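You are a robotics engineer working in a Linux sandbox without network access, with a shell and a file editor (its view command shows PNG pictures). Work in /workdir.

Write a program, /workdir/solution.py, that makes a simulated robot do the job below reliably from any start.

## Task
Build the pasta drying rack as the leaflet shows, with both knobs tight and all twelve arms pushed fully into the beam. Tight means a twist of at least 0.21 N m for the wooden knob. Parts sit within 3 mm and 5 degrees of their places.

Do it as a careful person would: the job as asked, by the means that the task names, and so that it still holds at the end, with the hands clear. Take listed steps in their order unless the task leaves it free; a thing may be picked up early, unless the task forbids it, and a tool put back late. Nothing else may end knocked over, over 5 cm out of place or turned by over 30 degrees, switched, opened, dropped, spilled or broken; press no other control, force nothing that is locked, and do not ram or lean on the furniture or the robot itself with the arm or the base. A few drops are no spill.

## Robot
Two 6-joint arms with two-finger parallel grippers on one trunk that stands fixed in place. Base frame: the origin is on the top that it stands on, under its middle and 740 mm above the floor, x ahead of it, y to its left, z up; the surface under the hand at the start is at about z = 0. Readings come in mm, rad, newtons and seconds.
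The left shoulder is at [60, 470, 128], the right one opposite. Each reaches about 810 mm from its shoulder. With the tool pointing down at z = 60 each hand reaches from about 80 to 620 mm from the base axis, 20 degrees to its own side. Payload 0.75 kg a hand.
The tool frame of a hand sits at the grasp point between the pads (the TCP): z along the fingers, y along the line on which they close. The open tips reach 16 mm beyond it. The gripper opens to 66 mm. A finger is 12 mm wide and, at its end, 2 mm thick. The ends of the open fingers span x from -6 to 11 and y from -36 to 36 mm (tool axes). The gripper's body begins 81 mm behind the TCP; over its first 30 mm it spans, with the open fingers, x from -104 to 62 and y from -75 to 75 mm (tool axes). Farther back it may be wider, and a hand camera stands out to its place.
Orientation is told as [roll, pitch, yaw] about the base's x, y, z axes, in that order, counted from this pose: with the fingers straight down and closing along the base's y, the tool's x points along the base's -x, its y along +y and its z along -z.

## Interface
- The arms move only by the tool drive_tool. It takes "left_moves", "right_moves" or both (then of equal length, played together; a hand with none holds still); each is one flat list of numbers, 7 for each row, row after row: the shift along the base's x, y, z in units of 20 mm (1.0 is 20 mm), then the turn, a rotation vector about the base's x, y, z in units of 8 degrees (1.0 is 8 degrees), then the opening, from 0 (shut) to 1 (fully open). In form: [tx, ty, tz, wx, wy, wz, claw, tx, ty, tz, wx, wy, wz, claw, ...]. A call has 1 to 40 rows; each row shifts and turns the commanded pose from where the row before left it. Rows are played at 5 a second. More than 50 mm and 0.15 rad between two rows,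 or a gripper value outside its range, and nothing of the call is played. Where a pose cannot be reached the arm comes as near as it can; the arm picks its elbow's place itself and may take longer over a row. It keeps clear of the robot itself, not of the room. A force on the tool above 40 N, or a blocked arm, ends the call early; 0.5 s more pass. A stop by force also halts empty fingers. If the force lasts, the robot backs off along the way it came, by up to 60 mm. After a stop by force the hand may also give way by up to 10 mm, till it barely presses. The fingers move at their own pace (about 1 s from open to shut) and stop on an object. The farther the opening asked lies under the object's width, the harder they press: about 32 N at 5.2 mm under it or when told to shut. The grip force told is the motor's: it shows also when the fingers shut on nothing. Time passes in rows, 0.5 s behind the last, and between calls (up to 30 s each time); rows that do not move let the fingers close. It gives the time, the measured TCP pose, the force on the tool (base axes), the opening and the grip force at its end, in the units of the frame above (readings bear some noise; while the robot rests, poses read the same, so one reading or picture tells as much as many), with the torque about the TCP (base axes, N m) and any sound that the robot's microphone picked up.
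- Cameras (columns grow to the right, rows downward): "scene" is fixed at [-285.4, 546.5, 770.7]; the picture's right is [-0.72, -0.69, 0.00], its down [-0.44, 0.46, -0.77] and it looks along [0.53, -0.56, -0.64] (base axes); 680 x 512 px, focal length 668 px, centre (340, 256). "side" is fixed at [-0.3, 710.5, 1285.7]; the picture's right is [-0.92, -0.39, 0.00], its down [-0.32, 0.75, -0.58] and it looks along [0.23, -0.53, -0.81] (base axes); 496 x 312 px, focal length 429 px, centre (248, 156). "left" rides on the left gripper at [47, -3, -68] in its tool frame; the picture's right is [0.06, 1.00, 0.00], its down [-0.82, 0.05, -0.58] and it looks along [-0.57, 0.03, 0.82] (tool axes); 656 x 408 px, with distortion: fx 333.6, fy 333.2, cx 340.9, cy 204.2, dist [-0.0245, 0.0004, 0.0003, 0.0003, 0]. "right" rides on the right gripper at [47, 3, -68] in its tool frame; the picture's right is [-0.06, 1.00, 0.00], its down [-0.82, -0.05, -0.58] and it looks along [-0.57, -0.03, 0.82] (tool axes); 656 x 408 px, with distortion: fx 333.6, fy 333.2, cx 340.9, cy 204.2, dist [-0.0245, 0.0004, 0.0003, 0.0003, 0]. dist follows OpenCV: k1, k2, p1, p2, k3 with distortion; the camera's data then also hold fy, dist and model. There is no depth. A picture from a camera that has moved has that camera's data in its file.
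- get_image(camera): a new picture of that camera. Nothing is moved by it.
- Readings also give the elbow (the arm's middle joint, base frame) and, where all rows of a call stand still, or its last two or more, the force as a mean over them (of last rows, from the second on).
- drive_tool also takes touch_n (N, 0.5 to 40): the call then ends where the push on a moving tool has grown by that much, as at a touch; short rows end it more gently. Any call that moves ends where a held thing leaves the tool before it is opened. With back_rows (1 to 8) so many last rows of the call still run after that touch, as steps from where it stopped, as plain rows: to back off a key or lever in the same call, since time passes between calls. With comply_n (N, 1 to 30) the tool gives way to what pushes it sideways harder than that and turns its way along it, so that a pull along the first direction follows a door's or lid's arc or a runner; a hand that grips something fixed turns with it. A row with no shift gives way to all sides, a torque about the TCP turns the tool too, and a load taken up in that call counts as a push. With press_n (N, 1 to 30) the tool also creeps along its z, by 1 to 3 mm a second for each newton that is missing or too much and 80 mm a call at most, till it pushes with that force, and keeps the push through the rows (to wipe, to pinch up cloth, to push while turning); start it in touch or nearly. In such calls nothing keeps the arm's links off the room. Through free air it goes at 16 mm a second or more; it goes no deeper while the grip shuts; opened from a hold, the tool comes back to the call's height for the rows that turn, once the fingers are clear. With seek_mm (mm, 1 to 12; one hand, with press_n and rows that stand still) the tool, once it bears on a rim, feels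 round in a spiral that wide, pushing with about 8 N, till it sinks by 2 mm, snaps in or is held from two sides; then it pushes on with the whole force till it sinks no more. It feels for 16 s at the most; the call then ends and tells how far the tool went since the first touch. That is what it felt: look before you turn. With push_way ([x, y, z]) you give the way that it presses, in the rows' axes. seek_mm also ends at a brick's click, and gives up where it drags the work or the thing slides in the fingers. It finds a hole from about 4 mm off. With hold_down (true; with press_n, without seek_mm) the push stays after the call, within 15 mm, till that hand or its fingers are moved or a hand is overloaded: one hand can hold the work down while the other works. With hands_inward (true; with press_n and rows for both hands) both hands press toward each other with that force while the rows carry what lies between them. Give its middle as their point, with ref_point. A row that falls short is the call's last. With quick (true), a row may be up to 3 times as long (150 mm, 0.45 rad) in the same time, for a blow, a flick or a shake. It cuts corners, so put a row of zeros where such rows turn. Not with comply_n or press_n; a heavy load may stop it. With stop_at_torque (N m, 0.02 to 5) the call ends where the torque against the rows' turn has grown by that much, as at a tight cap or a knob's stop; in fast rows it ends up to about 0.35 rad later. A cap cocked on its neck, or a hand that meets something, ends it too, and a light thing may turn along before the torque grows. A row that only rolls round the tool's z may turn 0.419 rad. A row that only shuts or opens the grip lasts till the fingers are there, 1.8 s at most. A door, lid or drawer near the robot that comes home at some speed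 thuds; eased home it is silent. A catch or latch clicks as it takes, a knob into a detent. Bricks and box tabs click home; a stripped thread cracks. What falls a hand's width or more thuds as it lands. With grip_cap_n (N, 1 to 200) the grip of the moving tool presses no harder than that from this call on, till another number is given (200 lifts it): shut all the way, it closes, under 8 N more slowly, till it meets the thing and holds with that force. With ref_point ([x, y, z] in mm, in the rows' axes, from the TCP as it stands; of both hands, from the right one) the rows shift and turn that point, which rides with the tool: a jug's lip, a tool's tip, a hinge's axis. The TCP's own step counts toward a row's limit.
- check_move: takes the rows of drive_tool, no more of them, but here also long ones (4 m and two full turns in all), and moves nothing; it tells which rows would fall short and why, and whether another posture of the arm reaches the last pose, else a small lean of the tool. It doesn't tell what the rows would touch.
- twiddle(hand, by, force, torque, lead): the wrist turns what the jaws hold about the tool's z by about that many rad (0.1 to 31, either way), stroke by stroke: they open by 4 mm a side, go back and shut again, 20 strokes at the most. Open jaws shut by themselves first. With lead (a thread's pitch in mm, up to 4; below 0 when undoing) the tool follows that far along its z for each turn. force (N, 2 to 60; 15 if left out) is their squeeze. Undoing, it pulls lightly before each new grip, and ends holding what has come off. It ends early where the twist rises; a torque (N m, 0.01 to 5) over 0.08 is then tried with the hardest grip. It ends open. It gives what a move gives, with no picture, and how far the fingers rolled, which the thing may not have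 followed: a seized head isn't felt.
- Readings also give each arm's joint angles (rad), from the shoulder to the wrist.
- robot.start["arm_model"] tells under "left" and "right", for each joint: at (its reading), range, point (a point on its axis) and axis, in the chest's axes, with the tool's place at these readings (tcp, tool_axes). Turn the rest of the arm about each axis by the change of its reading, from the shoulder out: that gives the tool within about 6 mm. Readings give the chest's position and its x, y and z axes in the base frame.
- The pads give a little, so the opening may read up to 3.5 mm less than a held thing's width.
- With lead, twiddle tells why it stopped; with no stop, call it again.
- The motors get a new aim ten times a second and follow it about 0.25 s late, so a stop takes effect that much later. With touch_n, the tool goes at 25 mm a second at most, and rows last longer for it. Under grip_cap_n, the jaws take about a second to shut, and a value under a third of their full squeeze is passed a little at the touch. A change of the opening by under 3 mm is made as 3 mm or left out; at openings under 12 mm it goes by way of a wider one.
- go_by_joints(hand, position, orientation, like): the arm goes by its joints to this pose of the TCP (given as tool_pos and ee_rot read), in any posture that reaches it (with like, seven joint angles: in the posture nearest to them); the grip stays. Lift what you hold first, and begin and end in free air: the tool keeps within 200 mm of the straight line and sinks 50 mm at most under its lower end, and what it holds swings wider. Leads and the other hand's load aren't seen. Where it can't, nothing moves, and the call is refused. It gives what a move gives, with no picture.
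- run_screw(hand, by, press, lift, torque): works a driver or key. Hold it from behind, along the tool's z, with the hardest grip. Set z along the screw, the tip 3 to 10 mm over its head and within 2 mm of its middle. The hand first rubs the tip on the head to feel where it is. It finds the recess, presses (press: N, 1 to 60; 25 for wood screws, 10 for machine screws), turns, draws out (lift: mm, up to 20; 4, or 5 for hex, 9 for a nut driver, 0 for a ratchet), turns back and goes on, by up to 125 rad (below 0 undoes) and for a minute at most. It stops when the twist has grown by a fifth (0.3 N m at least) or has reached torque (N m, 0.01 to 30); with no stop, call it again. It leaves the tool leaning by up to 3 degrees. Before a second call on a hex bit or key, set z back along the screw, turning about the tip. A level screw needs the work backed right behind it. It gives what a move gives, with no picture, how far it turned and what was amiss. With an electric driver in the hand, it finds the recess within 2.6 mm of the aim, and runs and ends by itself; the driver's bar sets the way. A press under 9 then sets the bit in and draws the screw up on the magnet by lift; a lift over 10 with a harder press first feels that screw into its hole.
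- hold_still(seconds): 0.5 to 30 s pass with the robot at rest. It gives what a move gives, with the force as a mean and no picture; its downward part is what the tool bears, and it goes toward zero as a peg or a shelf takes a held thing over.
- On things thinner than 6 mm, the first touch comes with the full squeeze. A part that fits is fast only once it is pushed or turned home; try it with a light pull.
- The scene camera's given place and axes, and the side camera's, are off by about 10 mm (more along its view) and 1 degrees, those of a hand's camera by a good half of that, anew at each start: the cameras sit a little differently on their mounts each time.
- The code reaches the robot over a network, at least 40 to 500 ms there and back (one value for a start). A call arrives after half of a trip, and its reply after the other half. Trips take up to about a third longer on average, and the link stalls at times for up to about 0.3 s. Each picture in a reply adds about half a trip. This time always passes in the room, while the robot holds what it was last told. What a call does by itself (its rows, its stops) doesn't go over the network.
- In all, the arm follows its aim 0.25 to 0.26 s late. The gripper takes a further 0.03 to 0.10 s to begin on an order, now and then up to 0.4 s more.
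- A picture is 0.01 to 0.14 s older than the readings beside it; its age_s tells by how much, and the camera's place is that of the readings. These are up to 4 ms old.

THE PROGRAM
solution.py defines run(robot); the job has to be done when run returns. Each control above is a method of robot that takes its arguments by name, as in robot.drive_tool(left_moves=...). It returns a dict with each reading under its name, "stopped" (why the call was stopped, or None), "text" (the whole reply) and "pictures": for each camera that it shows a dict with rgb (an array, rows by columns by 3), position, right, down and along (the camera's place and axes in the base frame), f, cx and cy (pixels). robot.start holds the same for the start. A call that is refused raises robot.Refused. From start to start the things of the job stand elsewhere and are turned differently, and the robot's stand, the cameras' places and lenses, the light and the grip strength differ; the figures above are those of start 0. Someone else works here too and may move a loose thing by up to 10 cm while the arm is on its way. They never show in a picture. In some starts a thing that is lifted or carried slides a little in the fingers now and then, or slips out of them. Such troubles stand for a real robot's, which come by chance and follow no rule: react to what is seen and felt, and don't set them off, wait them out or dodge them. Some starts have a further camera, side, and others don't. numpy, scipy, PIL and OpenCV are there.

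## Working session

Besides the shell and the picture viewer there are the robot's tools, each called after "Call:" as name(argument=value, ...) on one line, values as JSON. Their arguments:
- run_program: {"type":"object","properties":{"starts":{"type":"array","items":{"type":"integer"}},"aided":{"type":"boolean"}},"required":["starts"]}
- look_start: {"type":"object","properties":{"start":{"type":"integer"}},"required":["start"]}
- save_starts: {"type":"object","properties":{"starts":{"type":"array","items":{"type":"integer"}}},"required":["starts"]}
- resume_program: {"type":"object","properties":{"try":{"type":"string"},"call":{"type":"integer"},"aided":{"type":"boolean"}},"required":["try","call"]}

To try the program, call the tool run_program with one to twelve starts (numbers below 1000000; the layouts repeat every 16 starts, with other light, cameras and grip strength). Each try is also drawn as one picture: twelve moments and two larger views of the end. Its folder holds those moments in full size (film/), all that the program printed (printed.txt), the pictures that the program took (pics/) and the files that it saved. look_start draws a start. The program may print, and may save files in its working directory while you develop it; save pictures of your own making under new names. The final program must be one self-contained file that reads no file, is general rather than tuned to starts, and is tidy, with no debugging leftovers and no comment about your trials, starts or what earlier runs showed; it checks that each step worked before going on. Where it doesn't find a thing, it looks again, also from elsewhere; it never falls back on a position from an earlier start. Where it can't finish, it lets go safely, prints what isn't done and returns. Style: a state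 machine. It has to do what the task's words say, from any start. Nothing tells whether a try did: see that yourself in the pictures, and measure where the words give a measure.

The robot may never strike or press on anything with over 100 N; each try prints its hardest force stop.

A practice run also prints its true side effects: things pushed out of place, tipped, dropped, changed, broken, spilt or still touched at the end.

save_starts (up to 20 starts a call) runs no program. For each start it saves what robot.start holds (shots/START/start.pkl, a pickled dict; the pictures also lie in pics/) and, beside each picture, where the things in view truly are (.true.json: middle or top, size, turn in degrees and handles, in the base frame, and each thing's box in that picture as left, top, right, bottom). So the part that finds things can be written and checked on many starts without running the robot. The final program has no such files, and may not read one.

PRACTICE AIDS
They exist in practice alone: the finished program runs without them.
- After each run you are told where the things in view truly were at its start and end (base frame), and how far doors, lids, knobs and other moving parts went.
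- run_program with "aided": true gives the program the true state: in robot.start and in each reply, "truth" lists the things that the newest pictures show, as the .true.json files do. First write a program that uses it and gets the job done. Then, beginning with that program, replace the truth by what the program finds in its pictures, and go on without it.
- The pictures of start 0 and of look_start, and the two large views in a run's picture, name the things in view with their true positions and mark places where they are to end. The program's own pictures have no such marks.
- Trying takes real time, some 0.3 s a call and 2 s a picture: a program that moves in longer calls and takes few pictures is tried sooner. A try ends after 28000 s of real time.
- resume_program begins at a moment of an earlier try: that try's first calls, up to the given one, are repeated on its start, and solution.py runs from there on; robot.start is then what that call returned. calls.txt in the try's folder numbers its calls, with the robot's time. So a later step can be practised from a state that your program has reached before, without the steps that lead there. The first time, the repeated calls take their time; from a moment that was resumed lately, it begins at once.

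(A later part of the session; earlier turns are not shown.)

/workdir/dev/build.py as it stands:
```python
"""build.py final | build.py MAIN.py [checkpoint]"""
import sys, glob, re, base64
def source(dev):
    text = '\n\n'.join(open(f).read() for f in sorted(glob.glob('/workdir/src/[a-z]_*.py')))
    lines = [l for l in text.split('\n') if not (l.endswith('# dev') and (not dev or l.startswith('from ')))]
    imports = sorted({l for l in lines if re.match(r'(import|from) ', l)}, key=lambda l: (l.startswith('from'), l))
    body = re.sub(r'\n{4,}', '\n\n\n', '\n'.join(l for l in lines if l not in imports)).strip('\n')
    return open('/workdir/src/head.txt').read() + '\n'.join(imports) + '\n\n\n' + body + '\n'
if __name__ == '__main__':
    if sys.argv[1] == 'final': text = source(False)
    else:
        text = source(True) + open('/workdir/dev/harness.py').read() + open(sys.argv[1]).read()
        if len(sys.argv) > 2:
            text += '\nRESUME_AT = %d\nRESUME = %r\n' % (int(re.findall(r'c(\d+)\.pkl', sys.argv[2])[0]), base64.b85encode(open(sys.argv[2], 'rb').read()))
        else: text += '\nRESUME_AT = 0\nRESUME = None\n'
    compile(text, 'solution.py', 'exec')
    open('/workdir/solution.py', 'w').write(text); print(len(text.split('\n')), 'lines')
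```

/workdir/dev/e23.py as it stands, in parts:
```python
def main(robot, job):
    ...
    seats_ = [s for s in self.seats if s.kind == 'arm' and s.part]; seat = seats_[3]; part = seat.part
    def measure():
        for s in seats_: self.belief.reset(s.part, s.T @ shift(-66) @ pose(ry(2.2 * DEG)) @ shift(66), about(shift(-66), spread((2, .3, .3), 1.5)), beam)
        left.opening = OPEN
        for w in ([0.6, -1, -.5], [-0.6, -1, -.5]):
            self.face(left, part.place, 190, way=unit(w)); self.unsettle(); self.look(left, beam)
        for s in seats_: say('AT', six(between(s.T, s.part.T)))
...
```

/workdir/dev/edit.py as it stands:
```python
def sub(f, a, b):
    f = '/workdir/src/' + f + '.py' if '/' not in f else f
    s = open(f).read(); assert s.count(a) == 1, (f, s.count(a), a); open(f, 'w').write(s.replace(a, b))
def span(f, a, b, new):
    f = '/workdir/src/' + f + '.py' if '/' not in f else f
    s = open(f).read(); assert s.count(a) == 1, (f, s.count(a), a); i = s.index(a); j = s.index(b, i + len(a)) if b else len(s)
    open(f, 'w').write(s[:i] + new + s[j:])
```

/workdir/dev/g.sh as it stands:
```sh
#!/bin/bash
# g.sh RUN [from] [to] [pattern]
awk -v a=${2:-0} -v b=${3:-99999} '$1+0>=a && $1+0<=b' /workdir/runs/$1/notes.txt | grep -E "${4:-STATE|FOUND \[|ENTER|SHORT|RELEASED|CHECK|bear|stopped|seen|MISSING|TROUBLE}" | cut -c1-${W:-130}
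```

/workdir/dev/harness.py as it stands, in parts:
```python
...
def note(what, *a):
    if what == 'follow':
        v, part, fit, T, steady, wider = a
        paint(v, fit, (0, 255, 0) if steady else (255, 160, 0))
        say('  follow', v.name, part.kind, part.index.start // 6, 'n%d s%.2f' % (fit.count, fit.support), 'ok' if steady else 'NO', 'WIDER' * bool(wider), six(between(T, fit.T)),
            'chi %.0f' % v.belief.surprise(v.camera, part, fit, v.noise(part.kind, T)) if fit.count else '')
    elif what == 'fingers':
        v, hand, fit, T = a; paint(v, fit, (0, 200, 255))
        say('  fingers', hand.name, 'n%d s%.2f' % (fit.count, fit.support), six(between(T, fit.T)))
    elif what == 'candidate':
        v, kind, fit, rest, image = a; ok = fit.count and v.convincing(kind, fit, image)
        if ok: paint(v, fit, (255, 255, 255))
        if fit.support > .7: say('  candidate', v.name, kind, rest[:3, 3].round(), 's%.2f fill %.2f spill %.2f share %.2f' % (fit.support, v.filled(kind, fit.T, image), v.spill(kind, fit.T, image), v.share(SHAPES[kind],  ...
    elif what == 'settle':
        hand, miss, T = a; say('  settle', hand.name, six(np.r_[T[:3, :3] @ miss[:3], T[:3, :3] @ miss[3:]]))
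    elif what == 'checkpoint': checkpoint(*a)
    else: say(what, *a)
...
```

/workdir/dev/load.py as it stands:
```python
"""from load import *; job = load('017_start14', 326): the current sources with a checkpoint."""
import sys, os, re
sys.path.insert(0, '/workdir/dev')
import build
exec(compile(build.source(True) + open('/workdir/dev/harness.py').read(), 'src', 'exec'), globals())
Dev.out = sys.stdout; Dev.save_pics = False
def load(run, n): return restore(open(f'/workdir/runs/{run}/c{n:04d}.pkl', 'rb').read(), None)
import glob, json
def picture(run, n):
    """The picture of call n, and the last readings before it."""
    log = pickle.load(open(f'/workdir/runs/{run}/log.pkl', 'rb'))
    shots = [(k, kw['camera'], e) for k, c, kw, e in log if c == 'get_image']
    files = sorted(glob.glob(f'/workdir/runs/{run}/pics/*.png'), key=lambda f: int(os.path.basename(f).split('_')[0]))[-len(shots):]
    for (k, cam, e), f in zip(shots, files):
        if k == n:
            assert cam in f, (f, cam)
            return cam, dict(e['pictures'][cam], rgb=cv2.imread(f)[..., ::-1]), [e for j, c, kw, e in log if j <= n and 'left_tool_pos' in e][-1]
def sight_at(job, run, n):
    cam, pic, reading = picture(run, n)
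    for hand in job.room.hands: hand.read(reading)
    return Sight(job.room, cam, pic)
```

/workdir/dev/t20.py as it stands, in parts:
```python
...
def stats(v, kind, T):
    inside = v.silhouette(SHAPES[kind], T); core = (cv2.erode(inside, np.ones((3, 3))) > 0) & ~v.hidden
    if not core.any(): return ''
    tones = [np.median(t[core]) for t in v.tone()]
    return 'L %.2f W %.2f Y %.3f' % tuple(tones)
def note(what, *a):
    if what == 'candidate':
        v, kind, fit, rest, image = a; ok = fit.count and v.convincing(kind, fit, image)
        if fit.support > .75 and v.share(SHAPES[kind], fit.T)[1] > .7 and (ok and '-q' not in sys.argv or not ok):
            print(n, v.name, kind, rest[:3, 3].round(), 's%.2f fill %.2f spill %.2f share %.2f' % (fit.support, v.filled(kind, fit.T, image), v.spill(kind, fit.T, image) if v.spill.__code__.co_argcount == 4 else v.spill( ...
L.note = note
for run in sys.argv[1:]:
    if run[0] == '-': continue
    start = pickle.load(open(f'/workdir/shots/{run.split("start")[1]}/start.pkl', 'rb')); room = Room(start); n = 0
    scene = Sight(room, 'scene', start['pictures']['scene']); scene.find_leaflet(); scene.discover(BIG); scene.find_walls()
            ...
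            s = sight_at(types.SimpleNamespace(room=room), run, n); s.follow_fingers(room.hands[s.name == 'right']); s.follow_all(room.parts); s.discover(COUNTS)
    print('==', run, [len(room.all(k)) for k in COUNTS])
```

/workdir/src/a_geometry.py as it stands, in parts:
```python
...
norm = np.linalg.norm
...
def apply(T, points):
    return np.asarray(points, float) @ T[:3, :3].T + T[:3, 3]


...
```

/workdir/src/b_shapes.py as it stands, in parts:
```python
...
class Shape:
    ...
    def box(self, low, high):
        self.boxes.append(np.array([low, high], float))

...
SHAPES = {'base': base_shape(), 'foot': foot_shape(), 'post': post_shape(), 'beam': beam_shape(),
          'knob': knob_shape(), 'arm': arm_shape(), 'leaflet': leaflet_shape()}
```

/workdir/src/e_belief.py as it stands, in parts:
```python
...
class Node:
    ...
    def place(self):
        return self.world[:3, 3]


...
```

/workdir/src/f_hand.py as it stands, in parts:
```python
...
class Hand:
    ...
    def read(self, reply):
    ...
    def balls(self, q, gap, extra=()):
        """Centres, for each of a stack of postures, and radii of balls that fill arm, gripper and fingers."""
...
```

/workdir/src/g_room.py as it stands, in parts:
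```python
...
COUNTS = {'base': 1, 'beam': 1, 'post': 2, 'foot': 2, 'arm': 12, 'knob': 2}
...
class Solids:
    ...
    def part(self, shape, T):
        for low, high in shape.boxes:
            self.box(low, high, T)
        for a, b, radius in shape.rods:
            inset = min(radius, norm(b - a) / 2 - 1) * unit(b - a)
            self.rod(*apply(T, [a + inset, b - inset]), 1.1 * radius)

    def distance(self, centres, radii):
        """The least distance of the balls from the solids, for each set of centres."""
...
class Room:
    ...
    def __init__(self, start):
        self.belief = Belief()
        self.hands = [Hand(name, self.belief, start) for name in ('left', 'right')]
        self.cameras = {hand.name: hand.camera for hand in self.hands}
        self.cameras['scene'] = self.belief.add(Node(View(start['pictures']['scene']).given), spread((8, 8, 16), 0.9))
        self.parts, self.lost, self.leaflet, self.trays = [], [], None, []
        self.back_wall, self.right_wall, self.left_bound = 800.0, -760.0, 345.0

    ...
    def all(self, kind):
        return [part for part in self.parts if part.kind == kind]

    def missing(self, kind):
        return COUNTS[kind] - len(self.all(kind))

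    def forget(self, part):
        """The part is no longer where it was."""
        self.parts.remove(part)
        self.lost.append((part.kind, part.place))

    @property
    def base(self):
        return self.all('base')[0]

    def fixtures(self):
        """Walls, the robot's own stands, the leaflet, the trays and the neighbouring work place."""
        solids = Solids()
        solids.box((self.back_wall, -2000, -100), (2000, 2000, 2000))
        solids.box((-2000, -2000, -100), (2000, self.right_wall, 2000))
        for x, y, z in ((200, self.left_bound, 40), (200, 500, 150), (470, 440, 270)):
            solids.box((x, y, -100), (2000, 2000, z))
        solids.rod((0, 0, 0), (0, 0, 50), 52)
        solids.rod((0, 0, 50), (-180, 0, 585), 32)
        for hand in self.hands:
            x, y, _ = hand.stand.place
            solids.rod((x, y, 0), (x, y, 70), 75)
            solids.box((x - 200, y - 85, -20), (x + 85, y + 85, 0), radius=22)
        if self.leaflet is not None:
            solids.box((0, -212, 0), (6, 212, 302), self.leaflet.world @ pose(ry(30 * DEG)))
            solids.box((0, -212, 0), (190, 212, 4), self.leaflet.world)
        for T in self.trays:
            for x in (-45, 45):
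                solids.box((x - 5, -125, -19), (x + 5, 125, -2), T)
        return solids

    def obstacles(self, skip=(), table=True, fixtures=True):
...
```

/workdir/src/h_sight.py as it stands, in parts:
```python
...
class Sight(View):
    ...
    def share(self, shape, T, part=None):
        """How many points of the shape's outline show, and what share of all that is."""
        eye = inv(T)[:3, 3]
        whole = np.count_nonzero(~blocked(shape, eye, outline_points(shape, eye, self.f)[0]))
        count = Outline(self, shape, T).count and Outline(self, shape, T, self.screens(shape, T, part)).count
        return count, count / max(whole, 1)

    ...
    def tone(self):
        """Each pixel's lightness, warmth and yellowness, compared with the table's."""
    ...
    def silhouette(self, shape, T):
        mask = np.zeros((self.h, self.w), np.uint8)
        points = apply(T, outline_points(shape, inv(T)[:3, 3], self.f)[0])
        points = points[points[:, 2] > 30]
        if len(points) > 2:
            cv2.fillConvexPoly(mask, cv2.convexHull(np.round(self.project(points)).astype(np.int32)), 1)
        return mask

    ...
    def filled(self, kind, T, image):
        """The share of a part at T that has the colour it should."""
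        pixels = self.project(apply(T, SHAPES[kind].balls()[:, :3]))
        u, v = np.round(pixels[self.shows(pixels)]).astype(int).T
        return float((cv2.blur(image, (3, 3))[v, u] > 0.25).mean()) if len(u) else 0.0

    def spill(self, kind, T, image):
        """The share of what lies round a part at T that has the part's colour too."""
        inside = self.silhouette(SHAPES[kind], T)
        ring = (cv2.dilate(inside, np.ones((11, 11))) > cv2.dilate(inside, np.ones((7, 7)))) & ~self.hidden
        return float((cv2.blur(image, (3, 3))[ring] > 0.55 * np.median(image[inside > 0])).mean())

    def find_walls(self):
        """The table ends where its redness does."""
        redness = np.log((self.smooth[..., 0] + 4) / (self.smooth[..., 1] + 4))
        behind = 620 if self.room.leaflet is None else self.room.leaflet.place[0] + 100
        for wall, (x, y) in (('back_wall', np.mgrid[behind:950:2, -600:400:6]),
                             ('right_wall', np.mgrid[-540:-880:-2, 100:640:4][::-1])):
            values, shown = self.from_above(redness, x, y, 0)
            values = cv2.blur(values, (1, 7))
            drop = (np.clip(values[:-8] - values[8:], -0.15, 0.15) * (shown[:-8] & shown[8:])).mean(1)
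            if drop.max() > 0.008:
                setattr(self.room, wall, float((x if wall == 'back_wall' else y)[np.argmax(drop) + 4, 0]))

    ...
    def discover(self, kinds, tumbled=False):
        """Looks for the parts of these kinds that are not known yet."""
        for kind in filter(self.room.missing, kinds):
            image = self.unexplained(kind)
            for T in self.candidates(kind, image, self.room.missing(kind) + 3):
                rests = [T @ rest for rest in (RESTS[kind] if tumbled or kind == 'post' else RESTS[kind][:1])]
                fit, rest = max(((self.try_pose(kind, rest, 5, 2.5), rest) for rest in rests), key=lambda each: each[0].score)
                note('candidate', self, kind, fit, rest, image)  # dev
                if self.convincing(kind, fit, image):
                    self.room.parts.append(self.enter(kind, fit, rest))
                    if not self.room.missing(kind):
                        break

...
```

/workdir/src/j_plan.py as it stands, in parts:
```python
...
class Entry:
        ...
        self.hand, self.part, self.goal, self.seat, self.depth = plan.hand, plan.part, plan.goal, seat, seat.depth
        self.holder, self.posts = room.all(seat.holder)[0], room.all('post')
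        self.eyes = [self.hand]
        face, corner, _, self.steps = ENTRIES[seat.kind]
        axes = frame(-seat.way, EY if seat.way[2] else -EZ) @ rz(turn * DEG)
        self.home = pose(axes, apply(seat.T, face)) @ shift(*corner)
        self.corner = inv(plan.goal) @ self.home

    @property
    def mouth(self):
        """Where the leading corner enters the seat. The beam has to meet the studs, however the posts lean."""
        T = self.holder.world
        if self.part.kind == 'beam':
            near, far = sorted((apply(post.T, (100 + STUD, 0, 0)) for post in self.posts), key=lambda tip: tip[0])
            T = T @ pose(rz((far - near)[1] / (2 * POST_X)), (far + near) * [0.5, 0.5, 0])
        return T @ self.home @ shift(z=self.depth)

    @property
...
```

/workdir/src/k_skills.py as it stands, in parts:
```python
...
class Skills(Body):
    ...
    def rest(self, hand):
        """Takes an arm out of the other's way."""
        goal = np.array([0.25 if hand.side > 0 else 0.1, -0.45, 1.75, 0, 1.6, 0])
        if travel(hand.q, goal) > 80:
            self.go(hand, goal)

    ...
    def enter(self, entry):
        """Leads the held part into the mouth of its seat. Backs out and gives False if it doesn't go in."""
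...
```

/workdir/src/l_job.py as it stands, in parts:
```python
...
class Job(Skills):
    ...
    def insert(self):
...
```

Call:
resume_program(try="032_start14", call=771)

```text
start 14: the program ran to its end; ended at 1303 s after 31 calls; force stops 0; side effects: none; picture: runs/033_start14/film.png
truly, at the start (base frame, mm): rack base middle [316.0, -107.0, 15.0], turned 100.0 degrees; cross foot middle [282.0, 63.0, 15.0], turned -5.0 degrees; rack post middle [367.0, -6.0, 15.0], turned -91.0 degrees; cross foot middle [331.0, -337.0, 15.0], turned -3.0 degrees; rack post middle [379.0, -258.0, 15.0], turned -90.0 degrees; rack beam middle [301.0, 151.0, 13.0], turned 90.0 degrees; drying arm middle [262.0, 286.0, 19.0], turned -92.0 degrees; drying arm middle [302.0, 284.0, 19.0], turned -92.0 degrees; drying arm middle [342.0, 283.0, 19.0], turned -92.0 degrees; drying arm middle [382.0, 281.0, 19.0], turned -92.0 degrees; drying arm middle [422.0, 279.0, 19.0], turned -92.0 degrees; drying arm middle [462.0, 278.0, 19.0], turned -92.0 degrees; drying arm middle [253.0, -504.0, 19.0], turned -100.0 degrees; drying arm middle [292.0, -511.0, 19.0], turned -100.0 degrees; drying arm middle [332.0, -518.0, 19.0], turned -100.0 degrees; drying arm middle [371.0, -524.0, 19.0], turned -100.0 degrees
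truly, at the end (base frame, mm): rack base middle [240.0, -80.0, 15.0], turned 96.0 degrees; cross foot middle [136.0, -91.0, 15.0], turned -84.0 degrees; rack post middle [194.0, -85.0, 139.0], turned -84.0 degrees; cross foot middle [344.0, -68.0, 15.0], turned -84.0 degrees; rack post middle [285.0, -75.0, 139.0], turned 6.0 degrees; rack beam middle [240.0, -80.0, 243.0], turned -84.0 degrees; drying arm middle [262.0, 286.0, 19.0], turned -92.0 degrees; drying arm middle [298.0, 4.0, 239.0], turned 99.0 degrees; drying arm middle [251.0, -1.0, 239.0], turned 99.0 degrees; drying arm middle [211.0, -6.0, 239.0], turned 95.0 degrees; drying arm middle [118.0, -15.0, 239.0], turned 96.0 degrees; drying arm middle [164.0, -11.0, 239.0], turned 96.0 degrees; drying arm middle [253.0, -504.0, 19.0], turned -100.0 degrees; drying arm middle [292.0, -511.0, 19.0], turned -100.0 degrees; drying arm middle [332.0, -518.0, 19.0], turned -100.0 degrees; drying arm middle [371.0, -524.0, 19.0], turned -100.0 degrees
calls 802 real 141 s, cpu 4 s
```

```bash
cd /workdir; W=200 dev/g.sh 033_start14 0 9999 "AT|heard|stopped"
```

```text
775 AT [-0.1 1.1 -3.0 | 0.0 2.7 0.9]
775 AT [-0.1 2.1 -3.6 | 0.0 3.4 1.4]
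775 AT [1.2 0.5 -4.0 | -0.0 3.5 0.1]
775 AT [-0.4 1.8 -4.2 | 0.0 3.6 1.4]
775 AT [-1.0 2.3 -3.9 | 0.0 3.3 1.9]
777 AT 1.0 [8.13 0.94 1.26] [-2.29  2.45  1.72] 2.7 [  9.4 -11.5   3.8] [ 8.7 12.5  5.4]
778 AT 2.5 [5.88 0.76 0.45] [-3.22  2.95  1.77] 3.2 [ 7.3 -2.9  1. ] [ 8.6 10.5  7.2]
779 AT 4.0 [ 1.31 -3.27  0.46] [-6.35  5.32  1.97] 9.4 [ 6.4 -3.1  0.8] [10.6 10.7 11.1]
780 AT 5.5 [-2.41 -6.    2.75] [-9.08  9.14  2.15] 15.8 [-1.   9.4 -3.8] [ -2.2 -13.9   0.5]
781 AT 7.0 [ -6.12 -12.63   2.33] [-13.75  14.     1.73] 27.3 [-2.4 10.5 -4.9] [ -4.7 -18.    0.6]
782 AT 8.5 [ -7.48 -15.7    3.31] [-15.65  17.01   1.73] 33.4 [-1.7  9.7 -4.8] [ -3.6 -16.2  -0.8]
783 AT 10.0 [ -9.35 -19.89   3.71] [-18.26  19.93   1.84] 40.6 [-3.1 10.7 -5.4] [ -1.3 -12.5   1.5]
784 AT 11.5 [-13.45 -25.16   4.62] [-24.32  26.82   1.59] 52.9 [-2.9 10.3 -5.8] [ -1.6 -11.9   1. ]
785 AT 13.0 [-13.03 -27.15   5.39] [-25.34  30.26   1.49] 58.5 [-2.5 10.  -4.1] [ -3.5 -17.6   0.7]
786 AT 14.5 [-14.93 -31.65   5.9 ] [-30.13  34.71   1.4 ] 67.7 [-3.5  9.8 -5.5] [ -1.8 -15.4   0.8]
787 drive_tool {'left_moves': 3, 'right_moves': 3} t1274.1 p[226.1, 49.3, 241.8] F[-1.0, 1.6, -0.6] M[-0.02, -0.12, 0.04] gap66.0 p[250.1, -44.1, 252.6] F[-1.0, -1.9, 0.3] M[0.17, -0.04, 0.06] gap40.5
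787 AT stopped in row 1 (left hand): the arm was blocked (hand on something outside); the commanded pose is now the measured one
802 AT [-0.0 -3.3 -2.2 | -0.1 2.0 -2.8]
802 AT [0.0 -2.5 -1.8 | -0.1 1.7 -2.1]
802 AT [4.6 -3.1 -1.9 | -0.1 1.6 -2.4]
802 AT [-1.6 0.5 -5.7 | 0.0 5.1 0.7]
802 AT [4.4 3.6 -1.9 | 0.1 1.7 2.9]
```

```bash
cd /workdir; python3 - <<'EOF'
s=open('dev/e23.py').read()
s=s.replace("    measure()\n    way =","    way =")
open('dev/e23.py','w').write(s)
EOF
grep -c "measure()" dev/e23.py; python3 dev/build.py dev/e23.py runs/032_start14/c0771.pkl
```

```text
2
2209 lines
```

Call:
resume_program(try="032_start14", call=771)

```text
start 14: the program ran to its end; ended at 1277 s after 18 calls; force stops 1, the hardest at 40 N; side effects: none; picture: runs/034_start14/film.png
truly, at the start (base frame, mm): rack base middle [316.0, -107.0, 15.0], turned 100.0 degrees; cross foot middle [282.0, 63.0, 15.0], turned -5.0 degrees; rack post middle [367.0, -6.0, 15.0], turned -91.0 degrees; cross foot middle [331.0, -337.0, 15.0], turned -3.0 degrees; rack post middle [379.0, -258.0, 15.0], turned -90.0 degrees; rack beam middle [301.0, 151.0, 13.0], turned 90.0 degrees; drying arm middle [262.0, 286.0, 19.0], turned -92.0 degrees; drying arm middle [302.0, 284.0, 19.0], turned -92.0 degrees; drying arm middle [342.0, 283.0, 19.0], turned -92.0 degrees; drying arm middle [382.0, 281.0, 19.0], turned -92.0 degrees; drying arm middle [422.0, 279.0, 19.0], turned -92.0 degrees; drying arm middle [462.0, 278.0, 19.0], turned -92.0 degrees; drying arm middle [253.0, -504.0, 19.0], turned -100.0 degrees; drying arm middle [292.0, -511.0, 19.0], turned -100.0 degrees; drying arm middle [332.0, -518.0, 19.0], turned -100.0 degrees; drying arm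 middle [371.0, -524.0, 19.0], turned -100.0 degrees
truly, at the end (base frame, mm): rack base middle [238.0, -77.0, 15.0], turned 96.0 degrees; cross foot middle [134.0, -87.0, 15.0], turned -84.0 degrees; rack post middle [193.0, -81.0, 139.0], turned -84.0 degrees; cross foot middle [343.0, -65.0, 15.0], turned -84.0 degrees; rack post middle [283.0, -72.0, 139.0], turned 6.0 degrees; rack beam middle [238.0, -77.0, 243.0], turned -85.0 degrees; drying arm middle [262.0, 286.0, 19.0], turned -92.0 degrees; drying arm middle [298.0, 6.0, 239.0], turned 97.0 degrees; drying arm middle [254.0, 2.0, 239.0], turned 95.0 degrees; drying arm middle [209.0, -2.0, 239.0], turned 94.0 degrees; drying arm middle [117.0, -11.0, 239.0], turned 96.0 degrees; drying arm middle [162.0, -7.0, 239.0], turned 95.0 degrees; drying arm middle [253.0, -504.0, 19.0], turned -100.0 degrees; drying arm middle [292.0, -511.0, 19.0], turned -100.0 degrees; drying arm middle [332.0, -518.0, 19.0], turned -100.0 degrees; drying arm middle [371.0, -524.0, 19.0], turned -100.0 degrees
calls 789 real 57 s, cpu 2 s
```

```bash
cd /workdir; W=200 dev/g.sh 034_start14 0 9999 "AT|heard|stopped"
```

```text
772 AT 1.0 [1.74 0.61 3.43] [-0.81 -0.76  0.86] -1.1 [-5.1 12.4 -4.3] [ 1.3 -2.  -0.3]
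773 AT 2.5 [2.07 0.34 3.41] [-0.75 -0.92  0.72] -1.0 [-5.2 15.5 -1.9] [ 0.4 -9.1 -0.7]
774 AT 4.0 [ 2.87 -0.31  3.15] [-0.6  -1.39  0.82] -0.7 [-2.1 12.7  5.6] [ -3.2 -17.9  -0.6]
775 AT 5.5 [ 2.67 -0.62  2.96] [-0.38 -1.09  0.74] -0.2 [ 2.8 10.3 10.5] [ -3.7 -23.7  -0.4]
776 AT 7.0 [ 1.96 -0.15  2.76] [-0.07 -0.52  0.74] -0.2 [ 2.  16.   9.7] [ -0.3 -21.6   4. ]
777 AT 8.5 [ 1.28 -0.22  2.63] [-0.   -0.1   0.83] 0.3 [ 0.5 20.2  8.2] [ -1.2 -28.8   1.7]
778 drive_tool {'left_moves': 4, 'right_moves': 4} t1255.8 p[253.5, 85.8, 239.5] F[-3.2, 4.5, -4.4] M[-0.33, -0.09, 0.06] gap2.7 p[280.4, -74.9, 252.7] F[2.1, 5.5, 4.2] M[0.05, -0.12, -0.03] gap39.4 s
778 AT stopped in row 4 (right hand): the force on the tool passed its limit at 40 N (the readings are from after the stop); the commanded pose is now the measured one
789 AT [-0.1 1.2 -3.7 | 0.0 3.3 1.0]
789 AT [-0.1 2.1 -4.0 | 0.0 3.7 1.5]
789 AT [-0.1 0.6 -4.2 | 0.0 3.7 0.2]
789 AT [-0.1 1.9 -4.2 | 0.0 3.7 1.5]
789 AT [0.6 2.8 -4.3 | 0.1 3.7 2.2]
```

```bash
cd /workdir; cp -r src tmp/src_before_sm; python3 - <<'EOF'
import sys; sys.path.insert(0,'dev')
from edit import *
# room
sub('g_room', "self.parts, self.lost, self.leaflet, self.trays = [], [], None, []\n", "self.parts, self.leaflet, self.trays = [], None, []\n        self.hints, self.glimpses = [], []   # kinds and places: to look at yet, and where a part showed in part\n")
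span('g_room', "    def forget(self, part):", "    @property\n    def base", '''    def forget(self, part):
        """The part is no longer where it was, and is to be looked for round there."""
        self.parts.remove(part)
        self.hints += [(part.kind, part.place[:2] + off) for off in ((0, 90), (0, -90), (0, 0), (0, 0))]

    def glimpse(self, kind, place):
        if sum(norm(place - before) < 40 for _, before in self.glimpses) < 3:
            self.glimpses.append((kind, place))
            self.hints.append((kind, place))

''')
sub('g_room', '''        for T in self.trays:
            for x in (-45, 45):
                solids.box((x - 5, -125, -19), (x + 5, 125, -2), T)
''', '')
sub('g_room', "the leaflet, the trays and the neighbouring", "the leaflet and the neighbouring")
# sight
span('h_sight', "    def spill(self, kind, T, image):", "    def find_walls", '''    def stands_out(self, kind, T, image):
        """Whether a part at T is as warm in tone as wood, and little round it has its colour too."""
        inside, warm = self.silhouette(SHAPES[kind], T), self.tone()[1] > -0.04
        ring = (cv2.dilate(inside, np.ones((11, 11))) > cv2.dilate(inside, np.ones((7, 7)))) & ~self.hidden
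        inside = (inside > 0) & ~self.hidden
        spill = (cv2.blur(image * warm, (3, 3))[ring] > 0.55 * np.median(image[inside])).mean()
        self.stats = 'warm %.2f spill %.2f' % (warm[inside].mean(), spill)  # dev
        return warm[inside].mean() > 0.5 and spill < (0.1 if kind == 'knob' else 0.25)

''')
span('h_sight', "                if self.convincing(kind, fit, image):", None, '''                if not self.convincing(kind, fit, image):
                    continue
                if self.share(SHAPES[kind], fit.T)[1] < 0.85:
                    self.room.glimpse(kind, rest[:2, 3])
                elif self.room.missing(kind):
                    self.room.parts.append(self.enter(kind, fit, rest))

    def convincing(self, kind, fit, image):
        """Whether a fit has the edges and the colour of a part, where nothing else is."""
        centres = apply(self.camera.world @ fit.T, SHAPES[kind].balls()[:, :3])
        self.stats = ''  # dev
        return (fit.support > 0.8 and self.filled(kind, fit.T, image) > 0.8 and self.stands_out(kind, fit.T, image)
                and self.room.obstacles(table=False, fixtures=False).distance(centres, 0.0) > 0)
''')
sub('dev/harness.py'.join(['/workdir/','']), """'s%.2f fill %.2f spill %.2f share %.2f' % (fit.support, v.filled(kind, fit.T, image), v.spill(kind, fit.T, image), v.share(SHAPES[kind], fit.T)[1])""", """'s%.2f fill %.2f %s share %.2f' % (fit.support, v.filled(kind, fit.T, image), v.stats, v.share(SHAPES[kind], fit.T)[1])""")
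s=open('dev/t20.py').read()
a=s.index("        if fit.support > .75"); b=s.index("L.note = note")
s=s[:a]+'''        share = fit.count and v.share(SHAPES[kind], fit.T)[1]
        if fit.support > .75 and ('-q' not in sys.argv or not (ok and share > .85)) and (ok or share > .7) and '-s' not in sys.argv:
            print(n, v.name, kind, rest[:3, 3].round(), 's%.2f fill %.2f %s share %.2f' % (fit.support, v.filled(kind, fit.T, image), v.stats, share), stats(v, kind, fit.T), 'OK' * bool(ok))
'''+s[b:]
s=s.replace("[len(room.all(k)) for k in COUNTS])","[len(room.all(k)) for k in COUNTS], [(k, p.round()) for k, p in room.hints if room.missing(k)])")
open('dev/t20.py','w').write(s)
EOF
cd dev; python3 t20.py 015_start0 015_start1 015_start14 015_start5 -q | cut -c1-170
```

```text
2 right knob [ 136. -320.   11.] s0.93 fill 1.00 warm 1.00 spill 0.00 share 0.53 L 0.01 W 0.26 Y 0.025 OK
4 right knob [ 124. -324.   11.] s1.00 fill 1.00 warm 1.00 spill 0.00 share 0.84 L 0.12 W 0.23 Y 0.027 OK
8 right arm [ 366. -647.   19.] s0.79 fill 1.00  share 1.00 L -0.13 W -0.18 Y 0.038 
8 right arm [ 461. -539.   19.] s1.00 fill 1.00 warm 0.97 spill 0.00 share 0.73 L 0.11 W 0.17 Y 0.022 OK
8 right knob [ 404. -504.   11.] s0.76 fill 1.00  share 0.86 L -0.87 W -0.13 Y 0.031 
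10 right arm [ 486. -647.   19.] s0.96 fill 1.00 warm 0.20 spill 0.01 share 0.75 L -0.47 W -0.13 Y 0.043 
10 right arm [ 605. -646.   19.] s0.95 fill 1.00 warm 0.25 spill 0.01 share 1.00 L -0.55 W -0.12 Y 0.043 
17 left arm [231. 276.  19.] s0.98 fill 1.00 warm 0.89 spill 0.00 share 0.69 L 0.34 W 0.13 Y 0.038 OK
19 left arm [711. 248.  19.] s0.77 fill 1.00  share 0.91 L -0.20 W -0.08 Y 0.038 
== 015_start0 [1, 1, 2, 2, 11, 2] [('arm', array([ 461., -539.])), ('arm', array([231., 276.]))]
6 right arm [ 312. -500.   19.] s1.00 fill 1.00 warm 0.93 spill 0.00 share 0.77 L 0.30 W 0.11 Y 0.040 OK
6 right knob [ 302. -546.   11.] s0.80 fill 0.00  share 0.73 L -0.27 W -0.31 Y 0.021 
10 right arm [ 702. -538.   19.] s0.85 fill 1.00 warm 0.32 spill 0.01 share 0.95 L -0.17 W -0.09 Y 0.033 
17 left arm [218. 297.  19.] s0.85 fill 1.00 warm 0.89 spill 0.00 share 0.78 L 0.32 W 0.13 Y 0.040 OK
19 left arm [702. 284.  19.] s0.81 fill 0.00  share 0.86 L -0.32 W 0.04 Y 0.005 
19 left arm [565.  82.  19.] s0.77 fill 0.00  share 0.94 L -0.45 W 0.07 Y 0.006 
== 015_start1 [1, 1, 2, 2, 12, 2] []
6 right arm [ 336. -506.   19.] s0.97 fill 1.00 warm 0.89 spill 0.00 share 0.65 L 0.30 W 0.09 Y 0.047 OK
6 right knob [ 509. -361.   11.] s0.90 fill 1.00 warm 1.00 spill 0.00 share 0.67 L 0.19 W 0.17 Y 0.036 OK
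8 right arm [ 419. -634.   19.] s0.91 fill 1.00 warm 0.17 spill 0.03 share 0.72 L -0.48 W -0.17 Y 0.032 
8 right arm [ 325. -628.   19.] s0.97 fill 1.00 warm 0.19 spill 0.00 share 0.93 L -0.49 W -0.17 Y 0.033 
8 right knob [ 319. -474.   11.] s0.78 fill 0.00  share 1.00 L -0.49 W -0.22 Y 0.027 
10 right arm [ 576. -634.   19.] s0.97 fill 1.00 warm 0.24 spill 0.00 share 0.97 L -0.66 W -0.11 Y 0.036 
15 left arm [259. 276.  19.] s0.96 fill 1.00 warm 0.96 spill 0.03 share 0.79 L 0.26 W 0.16 Y 0.049 OK
17 left arm [478. 300.  19.] s0.92 fill 0.00  share 0.71 L 0.11 W 0.16 Y 0.037 
== 015_start14 [1, 1, 2, 2, 12, 2] []
0 scene post [367. -71.  15.] s0.99 fill 1.00 warm 0.96 spill 0.00 share 0.69 L 0.42 W 0.12 Y 0.033 OK
2 right post [394. -70.  15.] s0.87 fill 0.80  share 0.74 L 0.45 W 0.08 Y 0.035 
2 right arm [370. -65.  19.] s0.83 fill 0.00  share 0.98 L -0.53 W 0.30 Y -0.001 
4 right post [358. -75.  15.] s0.98 fill 1.00 warm 0.97 spill 0.00 share 0.53 L 0.55 W 0.06 Y 0.032 OK
6 right arm [ 275. -500.   19.] s0.90 fill 0.89 warm 0.91 spill 0.00 share 0.82 L 0.25 W 0.11 Y 0.027 OK
6 right arm [ 353. -538.   19.] s1.00 fill 1.00 warm 0.90 spill 0.00 share 0.52 L 0.29 W 0.11 Y 0.033 OK
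6 right knob [ 402. -508.   11.] s0.78 fill 0.00  share 0.76 L 0.07 W -0.34 Y 0.023 
8 right arm [ 420. -688.   19.] s0.84 fill 1.00 warm 0.13 spill 0.01 share 1.00 L -0.37 W -0.18 Y 0.037 
8 right arm [ 522. -690.   19.] s0.81 fill 1.00 warm 0.00 spill 0.03 share 1.00 L -0.12 W -0.18 Y 0.041 
8 right arm [ 473. -546.   19.] s1.00 fill 1.00 warm 0.97 spill 0.00 share 0.67 L 0.32 W 0.16 Y 0.030 OK
8 right arm [ 635. -690.   19.] s0.85 fill 1.00 warm 0.13 spill 0.02 share 1.00 L -0.42 W -0.16 Y 0.036 
10 right arm [ 540. -688.   19.] s0.82 fill 1.00 warm 0.17 spill 0.01 share 0.99 L -0.50 W -0.15 Y 0.040 
10 right arm [ 425. -688.   19.] s0.86 fill 1.00 warm 0.16 spill 0.00 share 0.93 L -0.50 W -0.15 Y 0.040 
10 right arm [ 472. -533.   19.] s1.00 fill 1.00 warm 0.96 spill 0.00 share 0.74 L 0.13 W 0.23 Y 0.027 OK
13 left beam [405.  80.  13.] s0.82 fill 1.00 warm 0.74 spill 0.00 share 0.52 L -0.22 W 0.03 Y -0.051 OK
13 left post [354. -74.  15.] s0.89 fill 1.00 warm 1.00 spill 0.00 share 0.73 L 0.36 W 0.13 Y 0.037 OK
13 left arm [312. -65.  19.] s0.76 fill 0.30  share 0.87 L -0.35 W 0.32 Y 0.015 
15 left arm [285. -63.  19.] s0.85 fill 0.73  share 0.90 L -0.45 W 0.39 Y 0.022 
17 left arm [492. 212.  19.] s0.98 fill 1.00 warm 0.96 spill 0.00 share 0.73 L 0.31 W 0.14 Y 0.050 OK
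19 left arm [492. 242.  19.] s0.79 fill 0.80  share 0.93 L 0.26 W 0.14 Y 0.038 
== 015_start5 [1, 1, 1, 2, 10, 2] [('post', array([367., -71.])), ('post', array([358., -75.])), ('arm', array([ 275., -500.])), ('arm', array([ 353., -538.])), ('arm', a
```

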